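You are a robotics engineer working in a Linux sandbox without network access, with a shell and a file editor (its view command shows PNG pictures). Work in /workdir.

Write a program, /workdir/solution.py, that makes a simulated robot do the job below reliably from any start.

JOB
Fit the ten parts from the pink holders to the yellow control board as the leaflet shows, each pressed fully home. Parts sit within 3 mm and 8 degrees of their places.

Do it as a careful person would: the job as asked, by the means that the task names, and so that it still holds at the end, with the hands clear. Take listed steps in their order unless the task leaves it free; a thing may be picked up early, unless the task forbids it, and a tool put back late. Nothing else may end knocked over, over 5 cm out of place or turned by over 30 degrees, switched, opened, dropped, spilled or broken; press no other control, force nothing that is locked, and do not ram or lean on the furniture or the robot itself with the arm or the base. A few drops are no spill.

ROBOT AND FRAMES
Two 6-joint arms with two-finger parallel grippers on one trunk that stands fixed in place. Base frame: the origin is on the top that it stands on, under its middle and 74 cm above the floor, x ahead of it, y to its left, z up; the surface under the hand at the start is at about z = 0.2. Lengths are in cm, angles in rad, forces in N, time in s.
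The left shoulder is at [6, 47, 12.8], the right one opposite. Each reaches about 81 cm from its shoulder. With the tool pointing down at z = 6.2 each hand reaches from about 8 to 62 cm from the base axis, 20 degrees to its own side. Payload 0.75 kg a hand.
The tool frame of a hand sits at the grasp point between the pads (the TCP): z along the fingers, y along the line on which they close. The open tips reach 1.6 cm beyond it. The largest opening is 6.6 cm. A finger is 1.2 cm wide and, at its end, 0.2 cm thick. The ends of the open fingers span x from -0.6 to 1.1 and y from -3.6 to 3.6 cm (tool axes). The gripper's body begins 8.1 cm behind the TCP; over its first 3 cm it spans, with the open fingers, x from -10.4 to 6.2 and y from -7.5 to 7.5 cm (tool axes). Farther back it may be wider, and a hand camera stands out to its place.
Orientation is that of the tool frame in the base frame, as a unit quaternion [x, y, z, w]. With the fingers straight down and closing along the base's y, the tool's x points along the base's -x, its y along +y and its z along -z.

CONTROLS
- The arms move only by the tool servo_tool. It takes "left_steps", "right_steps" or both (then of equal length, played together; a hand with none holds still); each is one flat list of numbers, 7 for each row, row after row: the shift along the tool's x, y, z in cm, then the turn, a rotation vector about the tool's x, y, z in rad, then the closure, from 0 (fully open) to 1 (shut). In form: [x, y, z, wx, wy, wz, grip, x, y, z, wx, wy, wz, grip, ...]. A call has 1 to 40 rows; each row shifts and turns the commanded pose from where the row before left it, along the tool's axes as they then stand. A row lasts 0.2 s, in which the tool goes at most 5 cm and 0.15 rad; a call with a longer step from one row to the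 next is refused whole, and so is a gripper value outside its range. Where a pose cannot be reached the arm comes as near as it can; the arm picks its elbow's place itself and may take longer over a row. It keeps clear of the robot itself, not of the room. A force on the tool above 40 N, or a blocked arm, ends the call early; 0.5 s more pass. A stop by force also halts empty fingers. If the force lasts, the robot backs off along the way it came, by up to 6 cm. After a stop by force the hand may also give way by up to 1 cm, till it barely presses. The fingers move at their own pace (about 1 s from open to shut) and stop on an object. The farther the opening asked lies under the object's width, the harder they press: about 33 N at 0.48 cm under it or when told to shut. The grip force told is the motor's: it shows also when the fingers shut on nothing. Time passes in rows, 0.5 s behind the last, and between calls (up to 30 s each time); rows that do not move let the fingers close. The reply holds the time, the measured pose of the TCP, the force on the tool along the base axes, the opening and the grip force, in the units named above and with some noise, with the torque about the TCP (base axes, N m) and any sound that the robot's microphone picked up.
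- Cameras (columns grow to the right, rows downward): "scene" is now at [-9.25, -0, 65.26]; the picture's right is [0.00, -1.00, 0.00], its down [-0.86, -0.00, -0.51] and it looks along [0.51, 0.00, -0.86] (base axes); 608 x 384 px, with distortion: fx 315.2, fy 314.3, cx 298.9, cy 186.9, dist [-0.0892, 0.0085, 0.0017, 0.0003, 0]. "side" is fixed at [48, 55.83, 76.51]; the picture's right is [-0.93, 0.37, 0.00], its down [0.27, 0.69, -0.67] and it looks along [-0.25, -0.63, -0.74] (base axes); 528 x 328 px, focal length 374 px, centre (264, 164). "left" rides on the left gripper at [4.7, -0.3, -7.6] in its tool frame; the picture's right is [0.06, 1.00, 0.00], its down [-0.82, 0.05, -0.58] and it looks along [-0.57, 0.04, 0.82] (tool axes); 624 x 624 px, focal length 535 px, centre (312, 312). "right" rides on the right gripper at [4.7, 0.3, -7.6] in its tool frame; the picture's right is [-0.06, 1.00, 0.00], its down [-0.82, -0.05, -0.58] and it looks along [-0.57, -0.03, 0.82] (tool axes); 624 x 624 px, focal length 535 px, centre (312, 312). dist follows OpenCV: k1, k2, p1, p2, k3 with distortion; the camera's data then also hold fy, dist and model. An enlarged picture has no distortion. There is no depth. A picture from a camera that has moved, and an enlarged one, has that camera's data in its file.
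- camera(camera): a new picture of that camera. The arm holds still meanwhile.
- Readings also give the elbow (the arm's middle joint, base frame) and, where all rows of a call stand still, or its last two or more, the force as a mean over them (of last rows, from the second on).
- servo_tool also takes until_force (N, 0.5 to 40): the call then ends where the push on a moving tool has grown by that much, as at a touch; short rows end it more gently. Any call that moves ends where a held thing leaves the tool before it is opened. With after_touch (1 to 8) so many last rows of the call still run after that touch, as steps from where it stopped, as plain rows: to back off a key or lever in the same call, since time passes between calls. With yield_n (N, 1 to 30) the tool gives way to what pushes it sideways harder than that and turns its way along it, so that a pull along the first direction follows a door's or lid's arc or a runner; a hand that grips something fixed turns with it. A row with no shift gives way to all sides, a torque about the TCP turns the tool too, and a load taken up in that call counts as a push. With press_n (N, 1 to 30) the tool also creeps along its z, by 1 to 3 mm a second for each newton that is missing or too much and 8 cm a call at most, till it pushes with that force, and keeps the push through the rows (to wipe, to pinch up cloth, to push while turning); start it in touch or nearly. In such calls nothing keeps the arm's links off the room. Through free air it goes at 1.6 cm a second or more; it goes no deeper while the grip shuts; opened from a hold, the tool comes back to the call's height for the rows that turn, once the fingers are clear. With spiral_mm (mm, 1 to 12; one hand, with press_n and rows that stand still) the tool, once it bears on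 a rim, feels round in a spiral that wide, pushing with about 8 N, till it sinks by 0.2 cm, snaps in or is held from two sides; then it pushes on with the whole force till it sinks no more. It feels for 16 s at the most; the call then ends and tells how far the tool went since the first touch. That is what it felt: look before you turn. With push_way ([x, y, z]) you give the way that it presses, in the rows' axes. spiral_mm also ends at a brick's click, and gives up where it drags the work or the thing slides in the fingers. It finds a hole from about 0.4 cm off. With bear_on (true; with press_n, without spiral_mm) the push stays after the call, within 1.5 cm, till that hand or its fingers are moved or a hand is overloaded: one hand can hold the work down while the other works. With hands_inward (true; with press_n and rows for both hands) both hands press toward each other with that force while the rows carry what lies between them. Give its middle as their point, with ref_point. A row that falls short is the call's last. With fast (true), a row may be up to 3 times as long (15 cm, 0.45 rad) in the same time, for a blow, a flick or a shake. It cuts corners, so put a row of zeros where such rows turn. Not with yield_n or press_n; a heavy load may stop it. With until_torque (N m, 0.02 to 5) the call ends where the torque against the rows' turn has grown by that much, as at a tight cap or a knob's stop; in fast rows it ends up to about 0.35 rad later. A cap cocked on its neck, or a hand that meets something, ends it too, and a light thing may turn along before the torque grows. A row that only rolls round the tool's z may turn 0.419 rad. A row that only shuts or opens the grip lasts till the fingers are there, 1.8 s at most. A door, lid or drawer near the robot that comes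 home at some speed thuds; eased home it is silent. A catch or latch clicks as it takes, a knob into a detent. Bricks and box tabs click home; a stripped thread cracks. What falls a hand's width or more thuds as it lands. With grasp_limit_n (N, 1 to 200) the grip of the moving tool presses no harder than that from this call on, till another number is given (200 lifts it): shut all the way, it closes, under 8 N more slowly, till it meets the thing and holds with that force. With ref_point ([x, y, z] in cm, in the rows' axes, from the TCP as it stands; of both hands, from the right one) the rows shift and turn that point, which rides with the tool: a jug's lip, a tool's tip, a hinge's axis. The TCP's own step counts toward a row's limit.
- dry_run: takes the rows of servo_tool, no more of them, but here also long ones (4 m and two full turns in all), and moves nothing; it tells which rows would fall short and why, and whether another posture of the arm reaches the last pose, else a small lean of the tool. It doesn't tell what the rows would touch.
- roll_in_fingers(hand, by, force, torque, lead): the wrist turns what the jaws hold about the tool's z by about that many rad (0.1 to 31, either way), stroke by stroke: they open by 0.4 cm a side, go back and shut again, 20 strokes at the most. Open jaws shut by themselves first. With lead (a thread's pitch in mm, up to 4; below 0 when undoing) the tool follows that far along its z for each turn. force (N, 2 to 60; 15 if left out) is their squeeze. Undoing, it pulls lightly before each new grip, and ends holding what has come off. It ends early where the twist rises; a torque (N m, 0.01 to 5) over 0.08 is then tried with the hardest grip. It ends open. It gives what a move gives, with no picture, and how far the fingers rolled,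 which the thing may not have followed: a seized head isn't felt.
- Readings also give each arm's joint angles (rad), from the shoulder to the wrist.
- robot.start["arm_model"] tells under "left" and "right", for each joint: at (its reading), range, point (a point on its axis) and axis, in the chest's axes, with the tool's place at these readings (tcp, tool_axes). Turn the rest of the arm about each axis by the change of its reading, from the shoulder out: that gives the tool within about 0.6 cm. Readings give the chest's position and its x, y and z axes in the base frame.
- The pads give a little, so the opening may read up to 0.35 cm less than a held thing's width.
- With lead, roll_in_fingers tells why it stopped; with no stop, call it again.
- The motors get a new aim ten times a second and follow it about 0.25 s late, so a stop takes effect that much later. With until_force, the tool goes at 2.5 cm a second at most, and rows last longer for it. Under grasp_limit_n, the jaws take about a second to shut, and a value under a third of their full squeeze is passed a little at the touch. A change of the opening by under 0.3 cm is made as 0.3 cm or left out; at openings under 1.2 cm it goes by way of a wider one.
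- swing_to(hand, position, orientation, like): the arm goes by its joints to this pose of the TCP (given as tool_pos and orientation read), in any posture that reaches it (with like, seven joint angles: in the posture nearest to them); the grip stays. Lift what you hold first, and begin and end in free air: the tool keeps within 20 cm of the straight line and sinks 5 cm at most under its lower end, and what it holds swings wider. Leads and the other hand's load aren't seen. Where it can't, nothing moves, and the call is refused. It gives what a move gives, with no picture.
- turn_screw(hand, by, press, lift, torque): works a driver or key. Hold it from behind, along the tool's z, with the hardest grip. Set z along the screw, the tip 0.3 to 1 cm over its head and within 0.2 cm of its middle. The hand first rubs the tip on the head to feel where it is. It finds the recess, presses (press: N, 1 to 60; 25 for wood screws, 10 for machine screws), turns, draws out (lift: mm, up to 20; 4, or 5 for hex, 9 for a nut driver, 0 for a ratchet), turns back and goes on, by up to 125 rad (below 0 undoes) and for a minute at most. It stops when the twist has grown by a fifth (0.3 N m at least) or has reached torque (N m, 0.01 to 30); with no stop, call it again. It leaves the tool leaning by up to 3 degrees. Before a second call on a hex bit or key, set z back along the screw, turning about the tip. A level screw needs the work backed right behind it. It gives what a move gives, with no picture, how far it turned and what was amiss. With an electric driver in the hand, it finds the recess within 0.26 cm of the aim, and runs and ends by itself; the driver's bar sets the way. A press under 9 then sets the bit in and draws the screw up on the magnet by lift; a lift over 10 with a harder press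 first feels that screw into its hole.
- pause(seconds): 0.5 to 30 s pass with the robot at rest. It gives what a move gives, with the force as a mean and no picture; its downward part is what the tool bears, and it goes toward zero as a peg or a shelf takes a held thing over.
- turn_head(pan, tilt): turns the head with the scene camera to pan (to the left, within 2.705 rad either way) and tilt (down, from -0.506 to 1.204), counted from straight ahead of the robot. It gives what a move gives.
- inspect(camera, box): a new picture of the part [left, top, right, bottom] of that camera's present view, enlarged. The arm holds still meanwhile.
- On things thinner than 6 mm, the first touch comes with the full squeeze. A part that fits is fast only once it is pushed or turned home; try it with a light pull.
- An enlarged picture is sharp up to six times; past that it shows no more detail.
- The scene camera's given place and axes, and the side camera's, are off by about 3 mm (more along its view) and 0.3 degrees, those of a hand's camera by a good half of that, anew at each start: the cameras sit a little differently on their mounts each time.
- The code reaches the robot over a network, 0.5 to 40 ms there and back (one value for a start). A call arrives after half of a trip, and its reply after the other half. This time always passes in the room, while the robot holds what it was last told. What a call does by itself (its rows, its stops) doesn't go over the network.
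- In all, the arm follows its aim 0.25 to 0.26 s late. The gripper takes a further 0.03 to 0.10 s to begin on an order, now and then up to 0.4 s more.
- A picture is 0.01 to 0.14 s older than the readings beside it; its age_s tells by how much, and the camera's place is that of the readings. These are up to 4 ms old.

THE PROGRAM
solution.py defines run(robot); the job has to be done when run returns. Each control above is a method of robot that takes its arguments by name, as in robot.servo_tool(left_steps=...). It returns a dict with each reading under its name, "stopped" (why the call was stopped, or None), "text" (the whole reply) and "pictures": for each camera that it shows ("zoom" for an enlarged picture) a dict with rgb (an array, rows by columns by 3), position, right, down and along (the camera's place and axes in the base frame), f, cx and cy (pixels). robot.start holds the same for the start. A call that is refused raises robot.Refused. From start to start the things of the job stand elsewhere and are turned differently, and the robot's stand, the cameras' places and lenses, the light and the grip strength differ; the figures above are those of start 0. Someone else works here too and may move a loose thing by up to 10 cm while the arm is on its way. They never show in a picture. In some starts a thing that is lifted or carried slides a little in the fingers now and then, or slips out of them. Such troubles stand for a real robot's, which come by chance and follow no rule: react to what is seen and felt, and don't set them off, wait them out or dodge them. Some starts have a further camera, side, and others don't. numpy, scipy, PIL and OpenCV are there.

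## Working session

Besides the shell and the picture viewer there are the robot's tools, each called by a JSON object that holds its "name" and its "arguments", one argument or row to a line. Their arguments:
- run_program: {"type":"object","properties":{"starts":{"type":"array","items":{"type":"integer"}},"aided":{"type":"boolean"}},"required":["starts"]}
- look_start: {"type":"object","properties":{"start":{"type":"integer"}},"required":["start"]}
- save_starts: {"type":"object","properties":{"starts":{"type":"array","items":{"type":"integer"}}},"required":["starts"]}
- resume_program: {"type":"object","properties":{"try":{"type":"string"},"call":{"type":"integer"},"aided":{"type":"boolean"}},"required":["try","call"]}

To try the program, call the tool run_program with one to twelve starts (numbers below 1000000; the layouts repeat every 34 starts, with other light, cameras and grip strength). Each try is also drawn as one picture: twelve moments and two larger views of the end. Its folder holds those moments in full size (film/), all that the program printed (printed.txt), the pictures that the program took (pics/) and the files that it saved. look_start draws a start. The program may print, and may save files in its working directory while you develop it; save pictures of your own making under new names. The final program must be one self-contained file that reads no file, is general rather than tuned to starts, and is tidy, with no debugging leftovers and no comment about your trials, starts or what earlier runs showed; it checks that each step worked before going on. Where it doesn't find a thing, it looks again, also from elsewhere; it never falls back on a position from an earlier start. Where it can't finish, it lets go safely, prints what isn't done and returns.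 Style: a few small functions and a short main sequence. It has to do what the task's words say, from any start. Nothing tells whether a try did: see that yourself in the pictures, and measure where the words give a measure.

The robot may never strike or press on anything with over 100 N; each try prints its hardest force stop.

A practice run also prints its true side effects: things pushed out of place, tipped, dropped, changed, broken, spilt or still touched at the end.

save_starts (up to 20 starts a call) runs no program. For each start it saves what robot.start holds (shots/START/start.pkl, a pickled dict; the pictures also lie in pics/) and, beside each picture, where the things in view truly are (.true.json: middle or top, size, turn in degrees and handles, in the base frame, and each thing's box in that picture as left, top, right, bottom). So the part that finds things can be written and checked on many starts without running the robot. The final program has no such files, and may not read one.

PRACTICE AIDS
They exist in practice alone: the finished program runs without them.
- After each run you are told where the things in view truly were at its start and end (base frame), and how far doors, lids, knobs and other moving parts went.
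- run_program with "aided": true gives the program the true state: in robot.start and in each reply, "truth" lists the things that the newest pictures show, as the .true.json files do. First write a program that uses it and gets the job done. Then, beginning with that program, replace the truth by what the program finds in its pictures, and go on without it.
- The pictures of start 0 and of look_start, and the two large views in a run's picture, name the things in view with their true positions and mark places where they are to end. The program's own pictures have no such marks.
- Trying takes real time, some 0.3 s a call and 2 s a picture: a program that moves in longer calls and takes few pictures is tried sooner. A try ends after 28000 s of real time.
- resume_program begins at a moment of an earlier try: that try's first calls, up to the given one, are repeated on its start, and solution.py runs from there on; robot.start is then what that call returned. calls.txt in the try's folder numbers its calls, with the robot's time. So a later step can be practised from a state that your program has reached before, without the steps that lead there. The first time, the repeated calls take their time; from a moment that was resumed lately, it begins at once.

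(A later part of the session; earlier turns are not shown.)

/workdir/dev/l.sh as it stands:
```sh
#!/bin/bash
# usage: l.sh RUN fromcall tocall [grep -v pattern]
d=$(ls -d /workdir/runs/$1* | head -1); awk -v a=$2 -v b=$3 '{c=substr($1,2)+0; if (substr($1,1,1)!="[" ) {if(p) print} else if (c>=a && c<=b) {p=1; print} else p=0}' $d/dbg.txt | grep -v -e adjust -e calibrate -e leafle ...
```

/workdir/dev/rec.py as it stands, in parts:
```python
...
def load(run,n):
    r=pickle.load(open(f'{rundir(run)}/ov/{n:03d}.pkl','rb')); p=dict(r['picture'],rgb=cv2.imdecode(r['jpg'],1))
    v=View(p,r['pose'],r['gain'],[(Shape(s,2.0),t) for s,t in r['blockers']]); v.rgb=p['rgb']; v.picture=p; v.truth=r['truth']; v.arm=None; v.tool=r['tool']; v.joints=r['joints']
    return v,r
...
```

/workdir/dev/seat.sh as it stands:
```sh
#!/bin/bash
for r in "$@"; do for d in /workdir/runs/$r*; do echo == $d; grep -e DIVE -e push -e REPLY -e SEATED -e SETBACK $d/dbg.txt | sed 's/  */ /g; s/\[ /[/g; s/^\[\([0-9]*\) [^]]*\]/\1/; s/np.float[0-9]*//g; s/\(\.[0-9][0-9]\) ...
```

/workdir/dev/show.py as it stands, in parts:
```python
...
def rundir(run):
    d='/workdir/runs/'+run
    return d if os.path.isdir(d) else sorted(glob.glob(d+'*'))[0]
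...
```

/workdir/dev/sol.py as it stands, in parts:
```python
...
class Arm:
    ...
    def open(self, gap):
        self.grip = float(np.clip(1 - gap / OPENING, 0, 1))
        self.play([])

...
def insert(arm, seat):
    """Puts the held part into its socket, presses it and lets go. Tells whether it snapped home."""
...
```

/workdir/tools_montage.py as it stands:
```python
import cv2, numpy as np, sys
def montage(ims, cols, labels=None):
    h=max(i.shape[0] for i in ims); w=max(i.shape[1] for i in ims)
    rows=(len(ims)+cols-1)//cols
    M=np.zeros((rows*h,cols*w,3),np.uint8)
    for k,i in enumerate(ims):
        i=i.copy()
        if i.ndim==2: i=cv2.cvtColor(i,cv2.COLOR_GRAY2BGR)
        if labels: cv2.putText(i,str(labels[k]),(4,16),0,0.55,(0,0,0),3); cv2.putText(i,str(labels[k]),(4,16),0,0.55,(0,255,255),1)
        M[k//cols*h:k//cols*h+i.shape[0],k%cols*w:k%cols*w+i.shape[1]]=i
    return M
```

View /workdir/tmp/a.png

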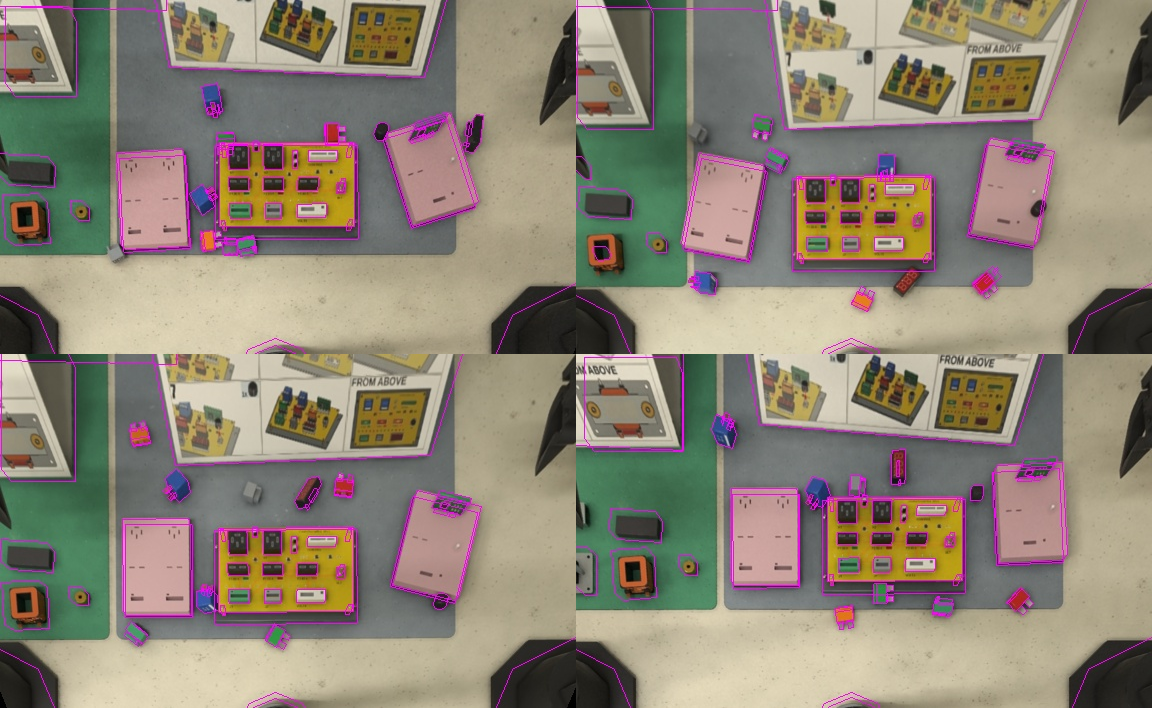

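```bash
cd /workdir && for s in 2 4 6; do echo == $s; awk '/stock/{exit} /sighting (grey|display|knob)/' runs/029_start$s/dbg.txt | sed 's/  */ /g; s/\[ /[/g' | cut -d']' -f2- | cut -c1-140 | grep -v -e "err \[-\?[0-9][0-9]" ; done; W=160 dev/l.sh 029_start4 1195 1330 "held\|stock\|seat\|plans" | grep -v "track green" | head -50
```

```text
== 2
 #28 sighting grey plug 7.84 0.45 [22.33 8.83 1.2 ] true [22.0, 26.7, 0.9] err [0.99 -19.1 -0.1 ] yaw -26 tilt 105/95
 #30 sighting grey plug 1.74 0.31 [22.33 -29. 1.2 ] true [22.0, 26.7, 0.9] err [0.98 -55.54 -0.07] yaw -24 tilt 100/95
 #32 sighting grey plug 5.48 0.44 [22.17 13.5 1.2 ] true [22.0, 26.7, 0.9] err [0.93 -13.17 -0.04] yaw 155 tilt 96/95
 #33 sighting display 2.60 0.39 [42. -17.67 1.2 ] true [41.7, -33.0, 1.1] err [-0.61 14.27 0.2 ] yaw -98 tilt 88/90
 #34 sighting display 5.98 0.64 [41.67 -9.5 1.2 ] true [41.7, -33.0, 1.1] err [-1.47 23.81 0.16] yaw 3 tilt 1/90
 #35 sighting display 27.76 0.75 [42.33 -33.17 1.2 ] true [41.7, -33.0, 1.1] err [-0.09 0.23 0.15] yaw -1 tilt 89/90
 #36 sighting display 28.16 0.76 [39.83 -32.67 1.2 ] true [41.7, -33.0, 1.1] err [-0.1 0.21 0.14] yaw -1 tilt 89/90
 #37 sighting display 11.70 0.44 [35. 38.17 1.2 ] true [41.7, -33.0, 1.1] err [-6.19 72.77 0.17] yaw 96 tilt 175/90
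 #38 sighting knob 12.14 0.82 [42. -17.67 1.2 ] true [42.2, -17.9, 1.0] err [-0.03 0.23 0.03] yaw 90 tilt 2/0
 #39 sighting knob 5.24 0.49 [42.33 -33.17 1.2 ] true [42.2, -17.9, 1.0] err [-1.91 -15.07 -0.02] yaw 93 tilt 10/0
 #40 sighting knob 4.66 0.46 [39.83 -32.67 1.2 ] true [42.2, -17.9, 1.0] err [-1.94 -15.08 -0.01] yaw 92 tilt 9/0
 #41 sighting knob 3.83 0.44 [35. 38.17 1.2 ] true [42.2, -17.9, 1.0] err [-6.66 55.97 0.17] yaw 179 tilt 94/0
 #42 sighting knob 2.87 0.40 [35.17 42.83 1.2 ] true [42.2, -17.9, 1.0] err [-7.51 61.37 0.09] yaw 87 tilt 100/0
== 4
 #30 sighting grey plug 2.42 0.41 [35.83 -8. 1.2 ] true [42.3, 25.7, 0.9] err [-6.56 -33.47 0.41] yaw 100 tilt 91/90
 #31 sighting grey plug 1.81 0.36 [42.67 -29.33 1.2 ] true [42.3, 25.7, 0.9] err [2.4 -55.39 0.45] yaw -0 tilt 88/90
 #32 sighting display 6.22 0.58 [16.67 -22. 1.2 ] true [17.1, -9.2, 1.2] err [-0.19 -13.3 1.31] yaw 142 tilt 85/0
 #35 sighting display -7.33 0.21 [9.33 -36.83 1.2 ] true [17.1, -9.2, 1.2] err [-6.52 -29.42 0.09] yaw 176 tilt 96/0
 #37 sighting knob 2.80 0.42 [29.5 38. 1.2] true [28.6, -30.5, 2.8] err [1.62 68.46 -1.67] yaw 122 tilt 97/0
 #38 sighting knob 3.42 0.43 [29.83 43. 1.2 ] true [28.6, -30.5, 2.8] err [0.68 73.78 -1.69] yaw 28 tilt 98/0
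 #39 sighting knob 3.50 0.49 [22.67 41.67 1.2 ] true [28.6, -30.5, 2.8] err [-6.86 72.06 -1.64] yaw 127 tilt 93/0
== 6
 #33 sighting display -0.09 0.45 [41.67 -11.67 1.2 ] true [40.5, -6.0, 1.1] err [1.13 -6.11 0.04] yaw 119 tilt 39/40
 #34 sighting display 20.51 0.78 [39.17 -5.33 1.2 ] true [40.5, -6.0, 1.1] err [-0.05 0.36 -0.01] yaw 2 tilt 41/40
 #39 sighting knob 8.78 0.77 [22. -27.17 1.2 ] true [22.6, -27.9, 1.1] err [0.04 0.37 0.13] yaw -180 tilt 89/90
 #40 sighting knob 2.78 0.39 [29.67 38.17 1.2 ] true [22.6, -27.9, 1.1] err [7.81 66.15 0.04] yaw -75 tilt 96/90
 #41 sighting knob 3.29 0.43 [30. 43.33 1.2 ] true [22.6, -27.9, 1.1] err [6.84 71.48 0.01] yaw -171 tilt 97/90
1199 push 20 [0.1, -0.7, 18.3] [22.08 5.89 5.36] False
1200 push 28 [-0.9, 0.9, 24.6] [22.07 5.92 5.36] False
1201 push 35 [-0.6, 0.2, 32.3] [22.08 5.93 5.37] False
1202 push 35 [-1.5, 0.6, 32.8] [22.09 5.93 5.36]
1206 #495 STANDING green plug 0.18 0.38 [0.02 0. 0.18 0. 0.01 -0. ] 3.76
1206 SETBACK the green plug is not in its socket
1215 CK part6_1215 call 1210
1216 #497 STANDING green plug -0.09 0.87 [-0. 0. -0.09 -0. -0.01 -0. ] 20.47
1219 #498 STANDING green plug -0.02 0.81 [-0.01 -0. -0.02 0. -0. -0. ] 17.24
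1231 push 20 [2.4, -3.4, 20.2] [22.31 5.51 5.38] False
1232 push 28 [-0.2, -0.6, 25.0] [22.32 5.52 5.38] False
1233 push 35 [1.0, -1.6, 31.3] [22.46 5.53 5.34] False
1234 push 35 [0.0, -1.1, 32.9] [22.47 5.53 5.34]
1238 #499 STANDING green plug 0.08 0.88 [-0. 0. 0.08 -0.01 -0. -0. ] 19.05
1246 CK part7_1246 call 1240
1247 #502 STANDING grey plug -0.00 0.27 [-0. 0. -0. -0. -0. 0.] -1.53
1250 #503 examine grey plug 0.21 [-2.9 -2.96 -3.09 -3.12 -3.12] true [42.3, 25.7, 0.9] err [-23.04 -55. 0.86] yaw 137 tilt 58/90
1250 SETBACK the grey plug is not where it seemed to be
1256 CK part7_1256 call 1251
1257 #505 STANDING grey plug 0.00 0.28 [-0. 0. 0. -0. -0. 0.] -1.45
1260 #506 examine grey plug 0.36 [3.26 3.04 2.86 1.68 1.67] true [42.3, 25.7, 0.9] err [1.9 -55.84 0.61] yaw -63 tilt 137/90
1260 SETBACK the grey plug is not where it seemed to be
1268 CK part7_1268 call 1264
1269 #507 STANDING grey plug -0.00 0.27 [-0. 0. -0. -0. -0. 0.] -1.62
1272 #508 examine grey plug 0.30 [0.13 -0.34 -0.54 -0.87 -0.91] true [42.3, 25.7, 0.9] err [-34.57 -28.37 2.81] yaw -98 tilt 123/90
1272 SETBACK the grey plug is not where it seemed to be
1281 CK part7_1281 call 1276
1282 #510 STANDING grey plug -0.00 0.28 [-0. 0. -0. -0. -0. 0.] -1.50
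1285 #511 scout grey plug 1.08 0.19 [36.5 -6.17 1.2 ] true [42.3, 25.7, 0.9] err [-6.48 -33.81 0.55] yaw 109 tilt 177/90
1285 #512 scout grey plug 2.46 0.67 [17.83 5.67 1.2 ] true [42.3, 25.7, 0.9] err [-21.12 -20.92 2.39] yaw 122 tilt 88/90
1288 #513 examine grey plug 0.76 [5.38 3.27 3.18 2.67 -0.5 ] true [42.3, 25.7, 0.9] err [-19.98 -19.44 2.35] yaw 28 tilt 92/90
1290 #514 track grey plug 0.60 [-0.36] true [42.3, 25.7, 0.9] err [-19.95 -19.58 2.36] yaw 27 tilt 92/90
1290 #515 track grey plug 0.67 [-0.36] true [42.3, 25.7, 0.9] err [-20.12 -19.61 2.41] yaw 28 tilt 91/90
1290 #516 track grey plug 0.59 [-0.36] true [42.3, 25.7, 0.9] err [-19.92 -19.57 2.54] yaw 27 tilt 90/90
1290 pick left 5.52 2.25 3.00 [-1. 0. -0.] [1.7 0. 1.11]
1296 #517 track grey plug 0.17 [-0.01] true [42.3, 25.7, 0.9] err [-19.97 -20.33 2.38] yaw -152 tilt 90/90
1296 SETBACK lost sight of the grey plug
1306 CK part7_1306 call 1300
1307 #520 STANDING grey plug -0.00 0.28 [-0. 0. -0. -0. -0. 0.] -1.48
1310 #521 scout grey plug 0.89 0.20 [36.5 -6.17 1.2 ] true [42.3, 25.7, 0.9] err [-6.43 -33.76 0.54] yaw 111 tilt 179/90
1310 #522 scout grey plug 2.42 0.64 [17.83 5.5 1.2 ] true [42.3, 25.7, 0.9] err [-21.09 -20.93 2.39] yaw 121 tilt 89/90
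1313 #523 examine grey plug 0.74 [4.25 -0.11 -0.52 -0.6 -1.33] true [42.3, 25.7, 0.9] err [-19.95 -19.45 2.39] yaw 29 tilt 87/90
1315 #524 track grey plug 0.58 [-0.26] true [42.3, 25.7, 0.9] err [-19.95 -19.44 2.37] yaw 28 tilt 87/90
1315 #525 track grey plug 0.69 [-0.4] true [42.3, 25.7, 0.9] err [-20.1 -19.63 2.4 ] yaw 28 tilt 87/90
1315 #526 track grey plug 0.60 [-0.4] true [42.3, 25.7, 0.9] err [-20.01 -19.44 2.46] yaw 28 tilt 87/90
1315 pick left 5.56 2.25 3.00 [-1. 0. -0.06] [1.43 0. 1.18]
1321 #527 track grey plug 0.30 [-0.7] true [42.3, 25.7, 0.9] err [-20.13 -19.99 2.38] yaw 28 tilt 87/90
1321 SETBACK lost sight of the grey plug
1330 CK part7_1330 call 1325
```

```bash
cd /workdir && cat dev/show.py | head -40; python3 - <<'EOF'
import sys; sys.path.insert(0,'dev')
from show import *
L=pickle.load(open(rundir('008_start4')+'/log.pkl','rb'))
for e in L[:12]: print(type(e), [ (k if not isinstance(k,(dict,list)) else type(k)) for k in e] if not isinstance(e,dict) else {k:(v if isinstance(v,(str,int)) else type(v).__name__) for k,v in e.items()})
EOF
grep -A22 "joints\|^1\|^ *1" runs/008_start4/calls.txt | head -14 | cut -c1-150; grep -e adjust runs/029_start2/dbg.txt | tail -1; awk '$1>=117 && $1<=121 || $1>=149 && $1<=152 {printf "%d ", $1; for(i=3;i<=8;i++) printf "%.0f ", ($i-$(i+6))*1000; printf " | "; for(i=9;i<=14;i++) printf "%.2f ", $i; print $15,$16,$17}' runs/029_start2/joints.txt
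```

```text
import sys,pickle,glob,os; sys.path.insert(0,'/workdir')
from tools_montage import *
def rundir(run):
    d='/workdir/runs/'+run
    return d if os.path.isdir(d) else sorted(glob.glob(d+'*'))[0]
def pics(run):
    return [e for e in pickle.load(open(rundir(run)+'/log.pkl','rb')) if e[0]=='pic']
def bgr(p): return np.ascontiguousarray(p['rgb'][...,::-1])
<class 'tuple'> ['go', 'left', array([22., 38., 24.]), array([[-1.,  0.,  0.],
       [ 0.,  1.,  0.],
       [ 0.,  0., -1.]]), <class 'dict'>]
<class 'tuple'> ['go', 'right', array([ 22., -38.,  24.]), array([[-1.,  0.,  0.],
       [ 0.,  1.,  0.],
       [ 0.,  0., -1.]]), <class 'dict'>]
<class 'tuple'> ['pic', 'scene', 'full', <class 'dict'>, <class 'list'>, <class 'dict'>]
<class 'tuple'> ['pic', 'scene', 'tile', <class 'dict'>, <class 'list'>, <class 'dict'>]
<class 'tuple'> ['pic', 'scene', 'tile', <class 'dict'>, <class 'list'>, <class 'dict'>]
<class 'tuple'> ['pic', 'scene', 'tile', <class 'dict'>, <class 'list'>, <class 'dict'>]
<class 'tuple'> ['pic', 'scene', 'tile', <class 'dict'>, <class 'list'>, <class 'dict'>]
<class 'tuple'> ['pic', 'scene', 'tile', <class 'dict'>, <class 'list'>, <class 'dict'>]
<class 'tuple'> ['pic', 'scene', 'tile', <class 'dict'>, <class 'list'>, <class 'dict'>]
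<class 'tuple'> ['pic', 'scene', 'blue plug-in relay', <class 'dict'>, <class 'list'>, <class 'dict'>]
<class 'tuple'> ['pic', 'scene', 'blue plug-in relay', <class 'dict'>, <class 'list'>, <class 'dict'>]
<class 'tuple'> ['pic', 'scene', 'green controller card', <class 'dict'>, <class 'list'>, <class 'dict'>]
1 3.4 s servo_tool
2 5.4 s servo_tool
3 6.5 s turn_head
4 6.5 s camera
5 6.5 s inspect
6 6.6 s inspect
7 6.6 s inspect
8 6.7 s inspect
9 6.7 s inspect
10 6.7 s inspect
11 6.8 s inspect
12 6.8 s inspect
13 6.8 s inspect
14 6.8 s inspect
[85 91s 131r31] adjust [ -5.99   0.64   5.53  11.85  -9.83 -59.24] [ 0.07  0.11 -0.01] [ 0.16  0.03 -0.02] [0.32 0.3  0.69 0.47 0.24 0.31]
117 59 20 -11 46 -19 19  | 1.12 0.72 0.86 0.30 1.72 2.26 -1.7 -26.9 4.1
118 22 9 -8 15 -8 5  | 1.16 0.73 0.85 0.33 1.71 2.27 -1.4 -12.8 3.8
119 35 19 0 18 -17 -2  | 1.15 0.75 0.81 0.33 1.72 2.30 -4.0 -24.9 5.2
120 44 26 10 24 -21 -12  | 1.15 0.75 0.81 0.33 1.72 2.29 2.7 -10.8 11.7
121 52 28 21 31 -32 -9  | 1.15 0.76 0.80 0.33 1.72 2.29 -3.9 -24.4 7.2
149 18 -14 3 24 -6 -7  | 1.41 0.77 1.07 -0.02 1.38 -1.33 2.0 10.8 0.7
150 25 -14 5 27 -10 -8  | 1.41 0.76 1.07 -0.02 1.38 -1.33 2.7 10.2 -1.6
151 26 7 -0 26 -12 -3  | 1.42 0.76 1.08 -0.02 1.38 -1.34 -0.7 -6.6 -0.4
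152 26 9 -6 29 -11 -3  | 1.43 0.76 1.08 -0.01 1.37 -1.34 -0.9 -10.2 -0.5
```

```bash
cd /workdir && wc -l src/*.py && cat src/10_geometry.py src/20_solids.py src/30_models.py
```

```text
  128 src/10_geometry.py
   98 src/20_solids.py
  125 src/30_models.py
  263 src/40_vision.py
  234 src/50_arm.py
  195 src/60_cell.py
  183 src/70_plans.py
  348 src/80_skills.py
   67 src/90_main.py
 1641 total
import sys,os; sys.path.insert(0,"/workdir/dev"); os.environ["OMP_NUM_THREADS"]=os.environ["OPENBLAS_NUM_THREADS"]="1" #DBG
"""Fits ten loose parts to the control board.

Parts and board are known as simple solids whose edges are fitted to the pictures. A part that lies
on its side is stood upright by passing it from one hand to the other. It is then steered into its
socket by the hand camera, pressed home with the fingertips and checked. Lengths are in cm.
"""
import collections
import functools
import itertools

import cv2
import numpy as np
from numpy.linalg import inv, norm
from scipy.optimize import least_squares
from scipy.spatial import ConvexHull
from scipy.spatial.transform import Rotation

import dbg #DBG
PI, UP = np.pi, np.array([0, 0, 1.0])


class Setback(Exception):
    """A step did not work out; it may be tried afresh."""


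# ---------------------------------------------------------------- geometry

def unit(v):
    return v / (norm(v, axis=-1, keepdims=True) + 1e-12)


def rot(x=0.0, y=0.0, z=0.0):
    """The rotation matrix of a rotation vector."""
    return cv2.Rodrigues(np.array([x, y, z], float))[0]


def rotvec(R):
    return Rotation.from_matrix(R[:3, :3]).as_rotvec()


def frame(R=np.eye(3), p=(0, 0, 0)):
    T = np.eye(4)
    T[:3, :3], T[:3, 3] = R, p
    return T


def shift(x=0.0, y=0.0, z=0.0):
    return frame(p=(x, y, z))


def turn(x=0.0, y=0.0, z=0.0):
    return frame(rot(x, y, z))


def apply(T, points):
    return np.asarray(points) @ T[:3, :3].T + T[:3, 3]


def between(A, B, share):
    return frame(A[:3, :3] @ rot(*share * rotvec(inv(A) @ B)), A[:3, 3] + share * (B - A)[:3, 3])


def difference(A, B):
    """Shift and turn that lead from pose B to pose A, along the world's axes."""
    return np.r_[(A - B)[:3, 3], rotvec(A[:3, :3] @ B[:3, :3].T)]


def on_ray(eye, point, height):
    """Where the line of sight through a point reaches a height."""
    return eye + (point - eye) * (height - eye[2]) / np.minimum(point[..., 2:] - eye[2], -3)


def raising(direction):
    """The smallest rotation that makes a direction point up."""
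    n = unit(np.array(direction, float))
    axis = unit(np.cross(n, [0, 0, 1])) if abs(n[2]) < 0.99999 else np.array([1.0, 0, 0])
    return rot(*axis * np.arccos(np.clip(n[2], -1, 1)))


# ---------------------------------------------------------------- kinematics

UPPER_ARM, FOREARM, HAND = 30.594, 30.0, 20.0
SHOULDERS = {"left": np.array([6, 47, 12.8]), "right": np.array([6, -47, 12.8])}
JOINT_LOW = np.array([-2.9, -1.5, 0.3, -2.2, 0.3, -2.96])
JOINT_HIGH = np.array([2.9, 1.33, 2.8, 2.2, 2.1, 2.96])
WALL = -53.3
DOWN = np.diag([-1.0, 1, -1])


def chain(side, q):
    """Elbow, wrist and tool pose at the joint angles q."""
    upper = rot(z=q[0]) @ rot(y=q[1])
    fore = upper @ rot(y=q[2])
    tool = fore @ rot(z=q[3]) @ rot(y=q[4]) @ rot(z=q[5])
    elbow = SHOULDERS[side] + UPPER_ARM * upper[:, 2]
    wrist = elbow + FOREARM * fore[:, 2]
    return elbow, wrist, frame(tool, wrist + HAND * tool[:, 2])


def forward(side, q):
    return chain(side, q)[2]


def backward(side, T):
    """The joint angles for a tool pose; a pose out of reach gives a straight elbow."""
    wrist = T[:3, 3] - HAND * T[:3, 2] - SHOULDERS[side]
    d = np.clip(norm(wrist), 1, UPPER_ARM + FOREARM - 1e-6)
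    azimuth = np.arctan2(wrist[1], wrist[0])
    lift = np.arccos(wrist[2] / norm(wrist)) - np.arccos((UPPER_ARM**2 + d * d - FOREARM**2) / (2 * UPPER_ARM * d))
    bend = np.arccos((d * d - UPPER_ARM**2 - FOREARM**2) / (2 * UPPER_ARM * FOREARM))
    W = (rot(z=azimuth) @ rot(y=lift + bend)).T @ T[:3, :3]
    return np.array([azimuth, lift, bend, np.arctan2(W[1, 2], W[0, 2]), np.arccos(np.clip(W[2, 2], -1, 1)),
                     np.arctan2(W[2, 1], -W[2, 0])])


def jacobian(side, q, point):
    """How a point of the tool shifts and turns with each joint."""
    here = forward(side, q) @ shift(*point)
    return np.array([difference(forward(side, q + 1e-4 * step) @ shift(*point), here) for step in np.eye(6)]).T / 1e-4


def leeway(side, q):
    """How far the nearest joint is from the end of its useful range, or the right elbow from the wall beside it."""
    elbow = SHOULDERS[side][1] + (UPPER_ARM * np.sin(q[1]) - 6) * np.sin(q[0])
    return min((q - JOINT_LOW).min(), (JOINT_HIGH - q).min(), (elbow - WALL) / 10)


# ---------------------------------------------------------------- solids

PAINT = dict(yellow=(180, 155, 22), black=(52, 50, 48), hole=(15, 15, 15), rim=(150, 150, 140), mint=(62, 150, 95),
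             grey=(135, 135, 130), white=(210, 205, 185), green=(45, 140, 50), red=(175, 35, 30),
             orange=(215, 105, 25), blue=(35, 70, 155), brass=(135, 95, 25), steel=(160, 155, 140),
             plate=(80, 80, 75), deepmint=(30, 85, 50), deepgrey=(75, 75, 70), pcb=(28, 66, 33),
             bar=(42, 100, 54), gold=(150, 115, 60), digit=(120, 28, 24), screw=(110, 100, 85), case=(38, 38, 36),
             pink=(195, 150, 145), paper=(220, 220, 215))


def block(paint, x, y, dx, dy, z0, z1, fillet=0.0):
    corners = itertools.product((x - dx / 2, x + dx / 2), (y - dy / 2, y + dy / 2), (z0, z1))
    return paint, np.array(list(corners), float), fillet


def mark(paint, x, y, dx, dy, z):
    return block(paint, x, y, dx, dy, z - 0.01, z + 0.003)


def post(paint, x, y, diameter, z0, z1, fillet=0.0, sides=20):
    angles = np.arange(sides) * 2 * PI / sides
    ring = np.c_[np.cos(angles), np.sin(angles)] * diameter / 2 + [x, y]
    return paint, np.array([[*point, z] for point in ring for z in (z0, z1)]), fillet


def placed(solids, T):
    return [(paint, apply(T, corners), fillet) for paint, corners, fillet in solids]


def facets(corners, step):
    """The planes of a convex solid, and samples of its edges with direction and both face normals."""
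    hull = ConvexHull(corners)
    normals, samples = hull.equations[:, :3], []
    for i, neighbours in enumerate(hull.neighbors):
        for j in neighbours[(neighbours > i) & (normals[neighbours] @ normals[i] < 0.999)]:
            a, b = corners[np.intersect1d(hull.simplices[i], hull.simplices[j])]
            count = max(1, int(norm(b - a) / step))
            along = (np.arange(count)[:, None] + 0.5) / count
            rest = np.r_[(b - a) / count, normals[i], normals[j]]
            samples.append(np.c_[a + along * (b - a), np.tile(rest, (count, 1))])
    return np.unique(hull.equations.round(5) + 0.0, axis=0), np.vstack(samples)


class Shape:
    """A union of painted convex solids."""

    def __init__(self, solids, step=0.12):
        planes, samples = zip(*(facets(corners, step) for _, corners, _ in solids))
        self.solids = solids
        self.paint = np.array([PAINT[paint] for paint, _, _ in solids], float)
        self.corners = np.vstack([corners for _, corners, _ in solids])
        self.planes = np.vstack(planes).astype("f4")
        self.first = np.cumsum([0] + [len(p) for p in planes[:-1]])
        self.points, self.steps, self.normal1, self.normal2 = np.hsplit(np.vstack(samples), 4)
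        self.owner = np.repeat(np.arange(len(solids)), [len(s) for s in samples])
        self.fillet = np.array([fillet for _, _, fillet in solids])[self.owner, None]
        self.outline = np.vstack([self.corners, self.points])

    def distance(self, points):
        """A lower bound of each point's distance; negative inside."""
        heights = self.planes[:, :3] @ points.T.astype("f4") + self.planes[:, 3:]
        return np.min([part.max(0) for part in np.split(heights, self.first[1:])], axis=0)

    def cast(self, eye, rays):
        """For each ray the distance to the first solid, its index (-1 for none) and the plane hit."""
        slope = self.planes[:, :3] @ rays.T.astype("f4") + np.float32(1e-9)
        reach = -(self.planes[:, :3] @ eye + self.planes[:, 3]).astype("f4")[:, None] / slope
        inward, outward = np.where(slope < 0, reach, np.float32(0)), np.where(slope > 0, reach, np.float32(1e9))
        enter = np.array([part.max(0) for part in np.split(inward, self.first[1:])])
        enter[enter >= [part.min(0) for part in np.split(outward, self.first[1:])]] = 1e9
        depth = enter.min(0)
        return depth, np.where(depth < 1e9, enter.argmin(0), -1), (inward == depth).argmax(0)

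    def edges(self, eye, wanted=True):
        """The edge samples seen from the eye: point, step along the edge, side vector, paint on both sides."""
        front1, front2 = [((eye - self.points) * n).sum(1) > 0 for n in (self.normal1, self.normal2)]
        sharp = (self.normal1 * self.normal2).sum(1) < 0.75
        i = np.flatnonzero(((front1 ^ front2) | (front1 & sharp)) & wanted)
        sight = self.points[i] - eye
        side = unit(np.cross(self.steps[i], sight))
        (depth1, hit1, face1), (depth2, hit2, face2) = [self.cast(eye, unit(sight + e * side)) for e in (-0.015, 0.015)]
        paint1, paint2 = [np.where(hit[:, None] < 0, np.nan, self.paint[hit]) for hit in (hit1, hit2)]
        flush = (paint1 == paint2).all(1) & ((self.planes[face1, :3] * self.planes[face2, :3]).sum(1) > 0.9)
        own1, own2, far = hit1 == self.owner[i], hit2 == self.owner[i], norm(sight, axis=1) - 0.15
        seen = (own1 | own2) & ~flush & (own1 | (depth1 > far)) & (own2 | (depth2 > far))
        middle = unit(self.normal1[i] + self.normal2[i])
        out = np.where((front1 & front2)[i, None], middle, side * np.sign((side * middle).sum(1))[:, None])
        rounded = self.points[i] + self.fillet[i] * (out - middle / (middle * self.normal1[i]).sum(1)[:, None])
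        return rounded[seen], self.steps[i][seen], side[seen], paint1[seen], paint2[seen]


def clearance(shape, T, other):
    """The gap between a shape at the pose T and another in its own frame."""
    near = other.outline[norm(other.outline - T[:3, 3], axis=1) < 30]
    gap = other.distance(apply(T, shape.outline)).min()
    return min(gap, shape.distance(apply(inv(T), near)).min()) if len(near) else gap


# ---------------------------------------------------------------- the board, the parts and the hand

MAT, HOLDER_HEIGHT, BOARD_HEIGHT, OPENING, TIP = 0.2, 2.0, 2.56, 6.6, 1.6


def slot(x, y, dx, dy, z):
    return [block("rim", x, y, dx + 0.19, dy + 0.19, z - 0.01, z + 0.001), mark("hole", x, y, dx, dy, z)]


def board_solids():
    """The board as it looks, with its origin in the middle of its top."""
    solids = [block("yellow", 0, 0, 13.6, 22, -0.16, 0)]
    for y in (7.8, 2.2):
        solids += [block("black", 4, y, 3, 3, 0, 1.3, 0.02)] + slot(4.8, y, 0.11, 0.64, 1.3)
        solids += slot(4, y + 0.8, 0.64, 0.11, 1.3) + slot(4, y - 0.8, 0.64, 0.11, 1.3) + slot(3.3, y, 0.64, 0.11, 1.3)
    for y, colour in ((7.8, "green"), (2.2, "red"), (-3.4, "orange")):
        solids += [block("black", -0.4, y, 1.1, 3.2, 0, 1.4, 0.02), mark(colour, -1.45, y - 1.2, 0.44, 0.94, 0)]
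        solids += slot(-0.4, y + 0.82, 0.11, 0.82, 1.4) + slot(-0.4, y - 0.82, 0.11, 0.82, 1.4)
    for y, width, colour in ((7.6, 3.35, "mint"), (2.2, 2.6, "grey")):
        solids += [block(colour, -4.6, y, 1.8, width, 0, 1, 0.02), mark("deep" + colour, -4.75, y, 0.57, width - 0.6, 1),
                   mark("deep" + colour, -4.08, y + width / 2 - 0.55, 0.2, 0.32, 1)]
    solids += [block("white", -4.6, -4, 1.6, 4.6, 0, 1, 0.02), mark("grey", -4.6, -3.3, 0.64, 2.18, 1),
               mark("grey", -4.3, -5.7, 0.48, 0.48, 1), block("white", 4.2, -5.8, 0.9, 4.6, 0, 1.1, 0.02),
               mark("grey", 4.2, -5.1, 0.34, 2.48, 1.1), mark("grey", 4.2, -7.15, 0.34, 1.18, 1.1)]
    return solids


BOARD = Shape(board_solids(), 0.2)
BOARD_BULK = [s for s in board_solids() if np.ptp(s[1][:, 2]) > 0.1] + [
    block("plate", 0, 0, 15.6, 24, MAT - BOARD_HEIGHT, MAT + 0.4 - BOARD_HEIGHT),
    block("steel", -0.8, -8.8, 1.3, 1.3, 0, 0.7), block("steel", -0.8, -8.8, 0.6, 0.6, 0, 2.2),
    block("black", 5.7, 5, 0.8, 0.8, 0, 1.2), block("black", 3.6, -1.3, 2, 0.8, 0, 1.2),
    *(block("brass", x, y, 0.6, 0.6, -2, 0.2) for x in (-6.2, 6.2) for y in (-10.4, 10.4))]
ROBOT_BULK = [post("case", 0, 0, 11, 0, 9, sides=8), post("case", -2, 0, 7, 0, 22, sides=8),
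              *(post("case", 5, y, 19, 0, 14, sides=8) for y in (-47, 47))]


HOLDER = Shape([block("pink", 0, 0, 15.2, 10.8, 0.3, 1.8, 0.1), block("case", 0, 0, 15.6, 11.2, 0, 0.3)], 0.3)


def finger(gap, sign):
    sections = ((TIP, -0.35, 0.85, 0, 0.2), (-4.4, -2.2, 2.7, 0.3, 2.8), (-8, -2.2, 2.7, 0.5, 2.9))
    return "case", np.array([[x, sign * (gap / 2 + y), z] for z, x0, x1, y0, y1 in sections
                             for x in (x0, x1) for y in (y0, y1)]), 0.0


@functools.lru_cache(None)
def hand_shape(gap, whole=True):
    body = [block("case", 0, 0, 6, 15, -11, -8.1), block("case", 4.6, 0, 3.2, 1.8, -11, -7.7),
            block("case", -7.3, 0, 8.8, 4.6, -13.4, -8.4), block("case", 0, 0, 7, 7, -23, -11)]
    return Shape([finger(gap, 1), finger(gap, -1)] + body * whole, 0.5)


class Part:
    """A part in the frame of its seat: the origin under the middle of its body, z up."""

    def __init__(self, name, solids, seat, lies, stands=(), twins=(), spins=1, sunk=0.0, bore=0.0, hold=(0.0, 2.0)):
        """lies, stands: the directions that point up when it rests firmly, or less so; twins: other poses that look
        nearly alike; spins: in how many ways it fits; sunk: its depth in a holder; bore: how far it goes onto a shaft;
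        hold: where along its width to pinch it, and how far the fingers may reach over it."""
        self.name, self.seat, self.sunk, self.hold = name, shift(*seat), sunk, hold
        self.lies, self.rests = lies, [*lies, *stands]
        self.shape, self.twins = Shape(solids), [np.eye(4), *twins]
        self.spins, self.round = [turn(z=2 * PI * k / spins) for k in range(spins)], spins > 2
        low, high = self.shape.corners.min(0), self.shape.corners.max(0)
        self.body, self.middle = np.array([*(high - low)[:2], high[2]]), (low + high) / 2
        self.stroke, self.tip = bore or -low[2], np.array([0, 0, low[2]])
        self.bulk = [solid for solid in solids if np.ptp(solid[1], axis=0).min() > 0.05]


FLAT = [(1, 0, 0), (-1, 0, 0)]
ON_END, UPRIGHT, UPSIDE_DOWN = [(0, 1, 0), (0, -1, 0)], [(0, 0, 1)], [(0, 0, -1)]
ASKEW = [up for up in itertools.product((-1, 0, 1), repeat=3) if np.abs(up).sum() > 1]


def fuse(colour, y):
    solids = [block(colour, 0, 0, 0.8, 2.86, 0, 2.1, 0.1), block(colour, 0, 0, 0.87, 2.9, 1.84, 2.14, 0.07),
              *(block("steel", 0, side, 0.09, 0.81, -1.25, 0) for side in (-0.82, 0.82))]
    return Part(f"{colour} fuse", solids, (-0.4, y, 1.4), FLAT[:1], ON_END[:1] + UPSIDE_DOWN, spins=2)


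def relay(name, y):
    solids = [block("blue", 0, 0, 2.6, 2.6, 0, 2.5, 0.17), block("brass", 0.8, 0, 0.09, 0.62, -1.1, 0),
              *(block("brass", *place, 0.62, 0.09, -1.1, 0) for place in ((0, 0.8), (0, -0.8), (-0.7, 0))),
              mark("white", -0.9, 0, 0.4, 2.12, 2.5)]
    return Part(f"relay {name}", solids, (4, y, 1.3), FLAT + ON_END + UPSIDE_DOWN, UPRIGHT,
                [turn(z=k * PI / 2) for k in (1, 2, 3)])


def card():
    solids = [block("bar", 0, 0, 0.58, 5, 2.5, 3.3, 0.09), block("pcb", 0, 0, 0.15, 5, 0, 2.6),
              block("pcb", 0, 0.7, 0.15, 2.26, -0.8, 0), block("pcb", 0, -1.35, 0.15, 0.96, -0.8, 0),
              block("gold", -0.07, 0.8, 0.02, 1.4, 0.5, 1.9), block("case", -0.13, 0.8, 0.12, 0.96, 0.72, 1.68),
              *(block("gold", -0.07, y, 0.02, 0.2, z, z + 0.34) for y in (-1.7, -1.2, -0.7) for z in (0.51, 1.43))]
    return Part("controller card", solids, (4.2, -5.8, 1.1), FLAT, UPRIGHT, [turn(z=PI)], sunk=0.8, hold=(-0.55, 3.0))


def plug(name, colour, poles, y):
    width = 0.75 * poles
    solids = [block(colour, 0, 0, 1.4, width, 0, 1.64, 0.08), block(colour, -0.15, 0, 0.54, width - 0.3, -0.8, 0, 0.02),
              block(colour, 0.52, width / 2 - 0.39, 0.17, 0.3, -0.8, 0, 0.02),
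              *(post("screw", 0.095, 0.75 * (i + 0.5) - width / 2, 0.55, 1.63, 1.7, sides=10) for i in range(poles))]
    return Part(f"{name} plug", solids, (-4.6, y, 1), FLAT + UPSIDE_DOWN, ON_END + UPRIGHT, [turn(z=PI)])


def display():
    solids = [block("case", 0, 0, 2.2, 4.6, 0, 1.3, 0.04), mark("digit", 0, 0, 1.88, 4.26, 1.3),
              block("case", 0, 0.7, 0.42, 2, -0.8, 0), block("case", 0.31, -1.7, 0.28, 0.28, -0.8, 0),
              *(mark("white", -0.67, y, 0.17, 0.17, 1.303) for y in (0.7, -0.61, -1.92))]
    tilted = [(0.64, 0, 0.77), (-0.64, 0, 0.77)]
    return Part("display", solids, (-4.6, -4, 1), FLAT + UPSIDE_DOWN + tilted, ON_END + UPRIGHT, [turn(z=PI)])


def knob():
    body = np.vstack([post("case", 0, 0, 2.01, 0, 1.41)[1], post("case", 0, 0, 1.72, 1, 1.6)[1]])
    solids = [("case", body, 0.0), post("hole", 0, 0, 0.65, -0.003, 0.01, sides=10)]
    return Part("knob", solids, (-0.8, -8.8, 1.14), FLAT[:1] + UPRIGHT + UPSIDE_DOWN, (), [shift(z=1.6) @ turn(x=PI)],
                spins=12, bore=1.05)


def parts_in_order():
    return [fuse("green", 7.8), fuse("red", 2.2), fuse("orange", -3.4), relay("K1", 7.8), relay("K2", 2.2), card(),
            plug("green", "mint", 4, 7.6), plug("grey", "grey", 3, 2.2), display(), knob()]
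```

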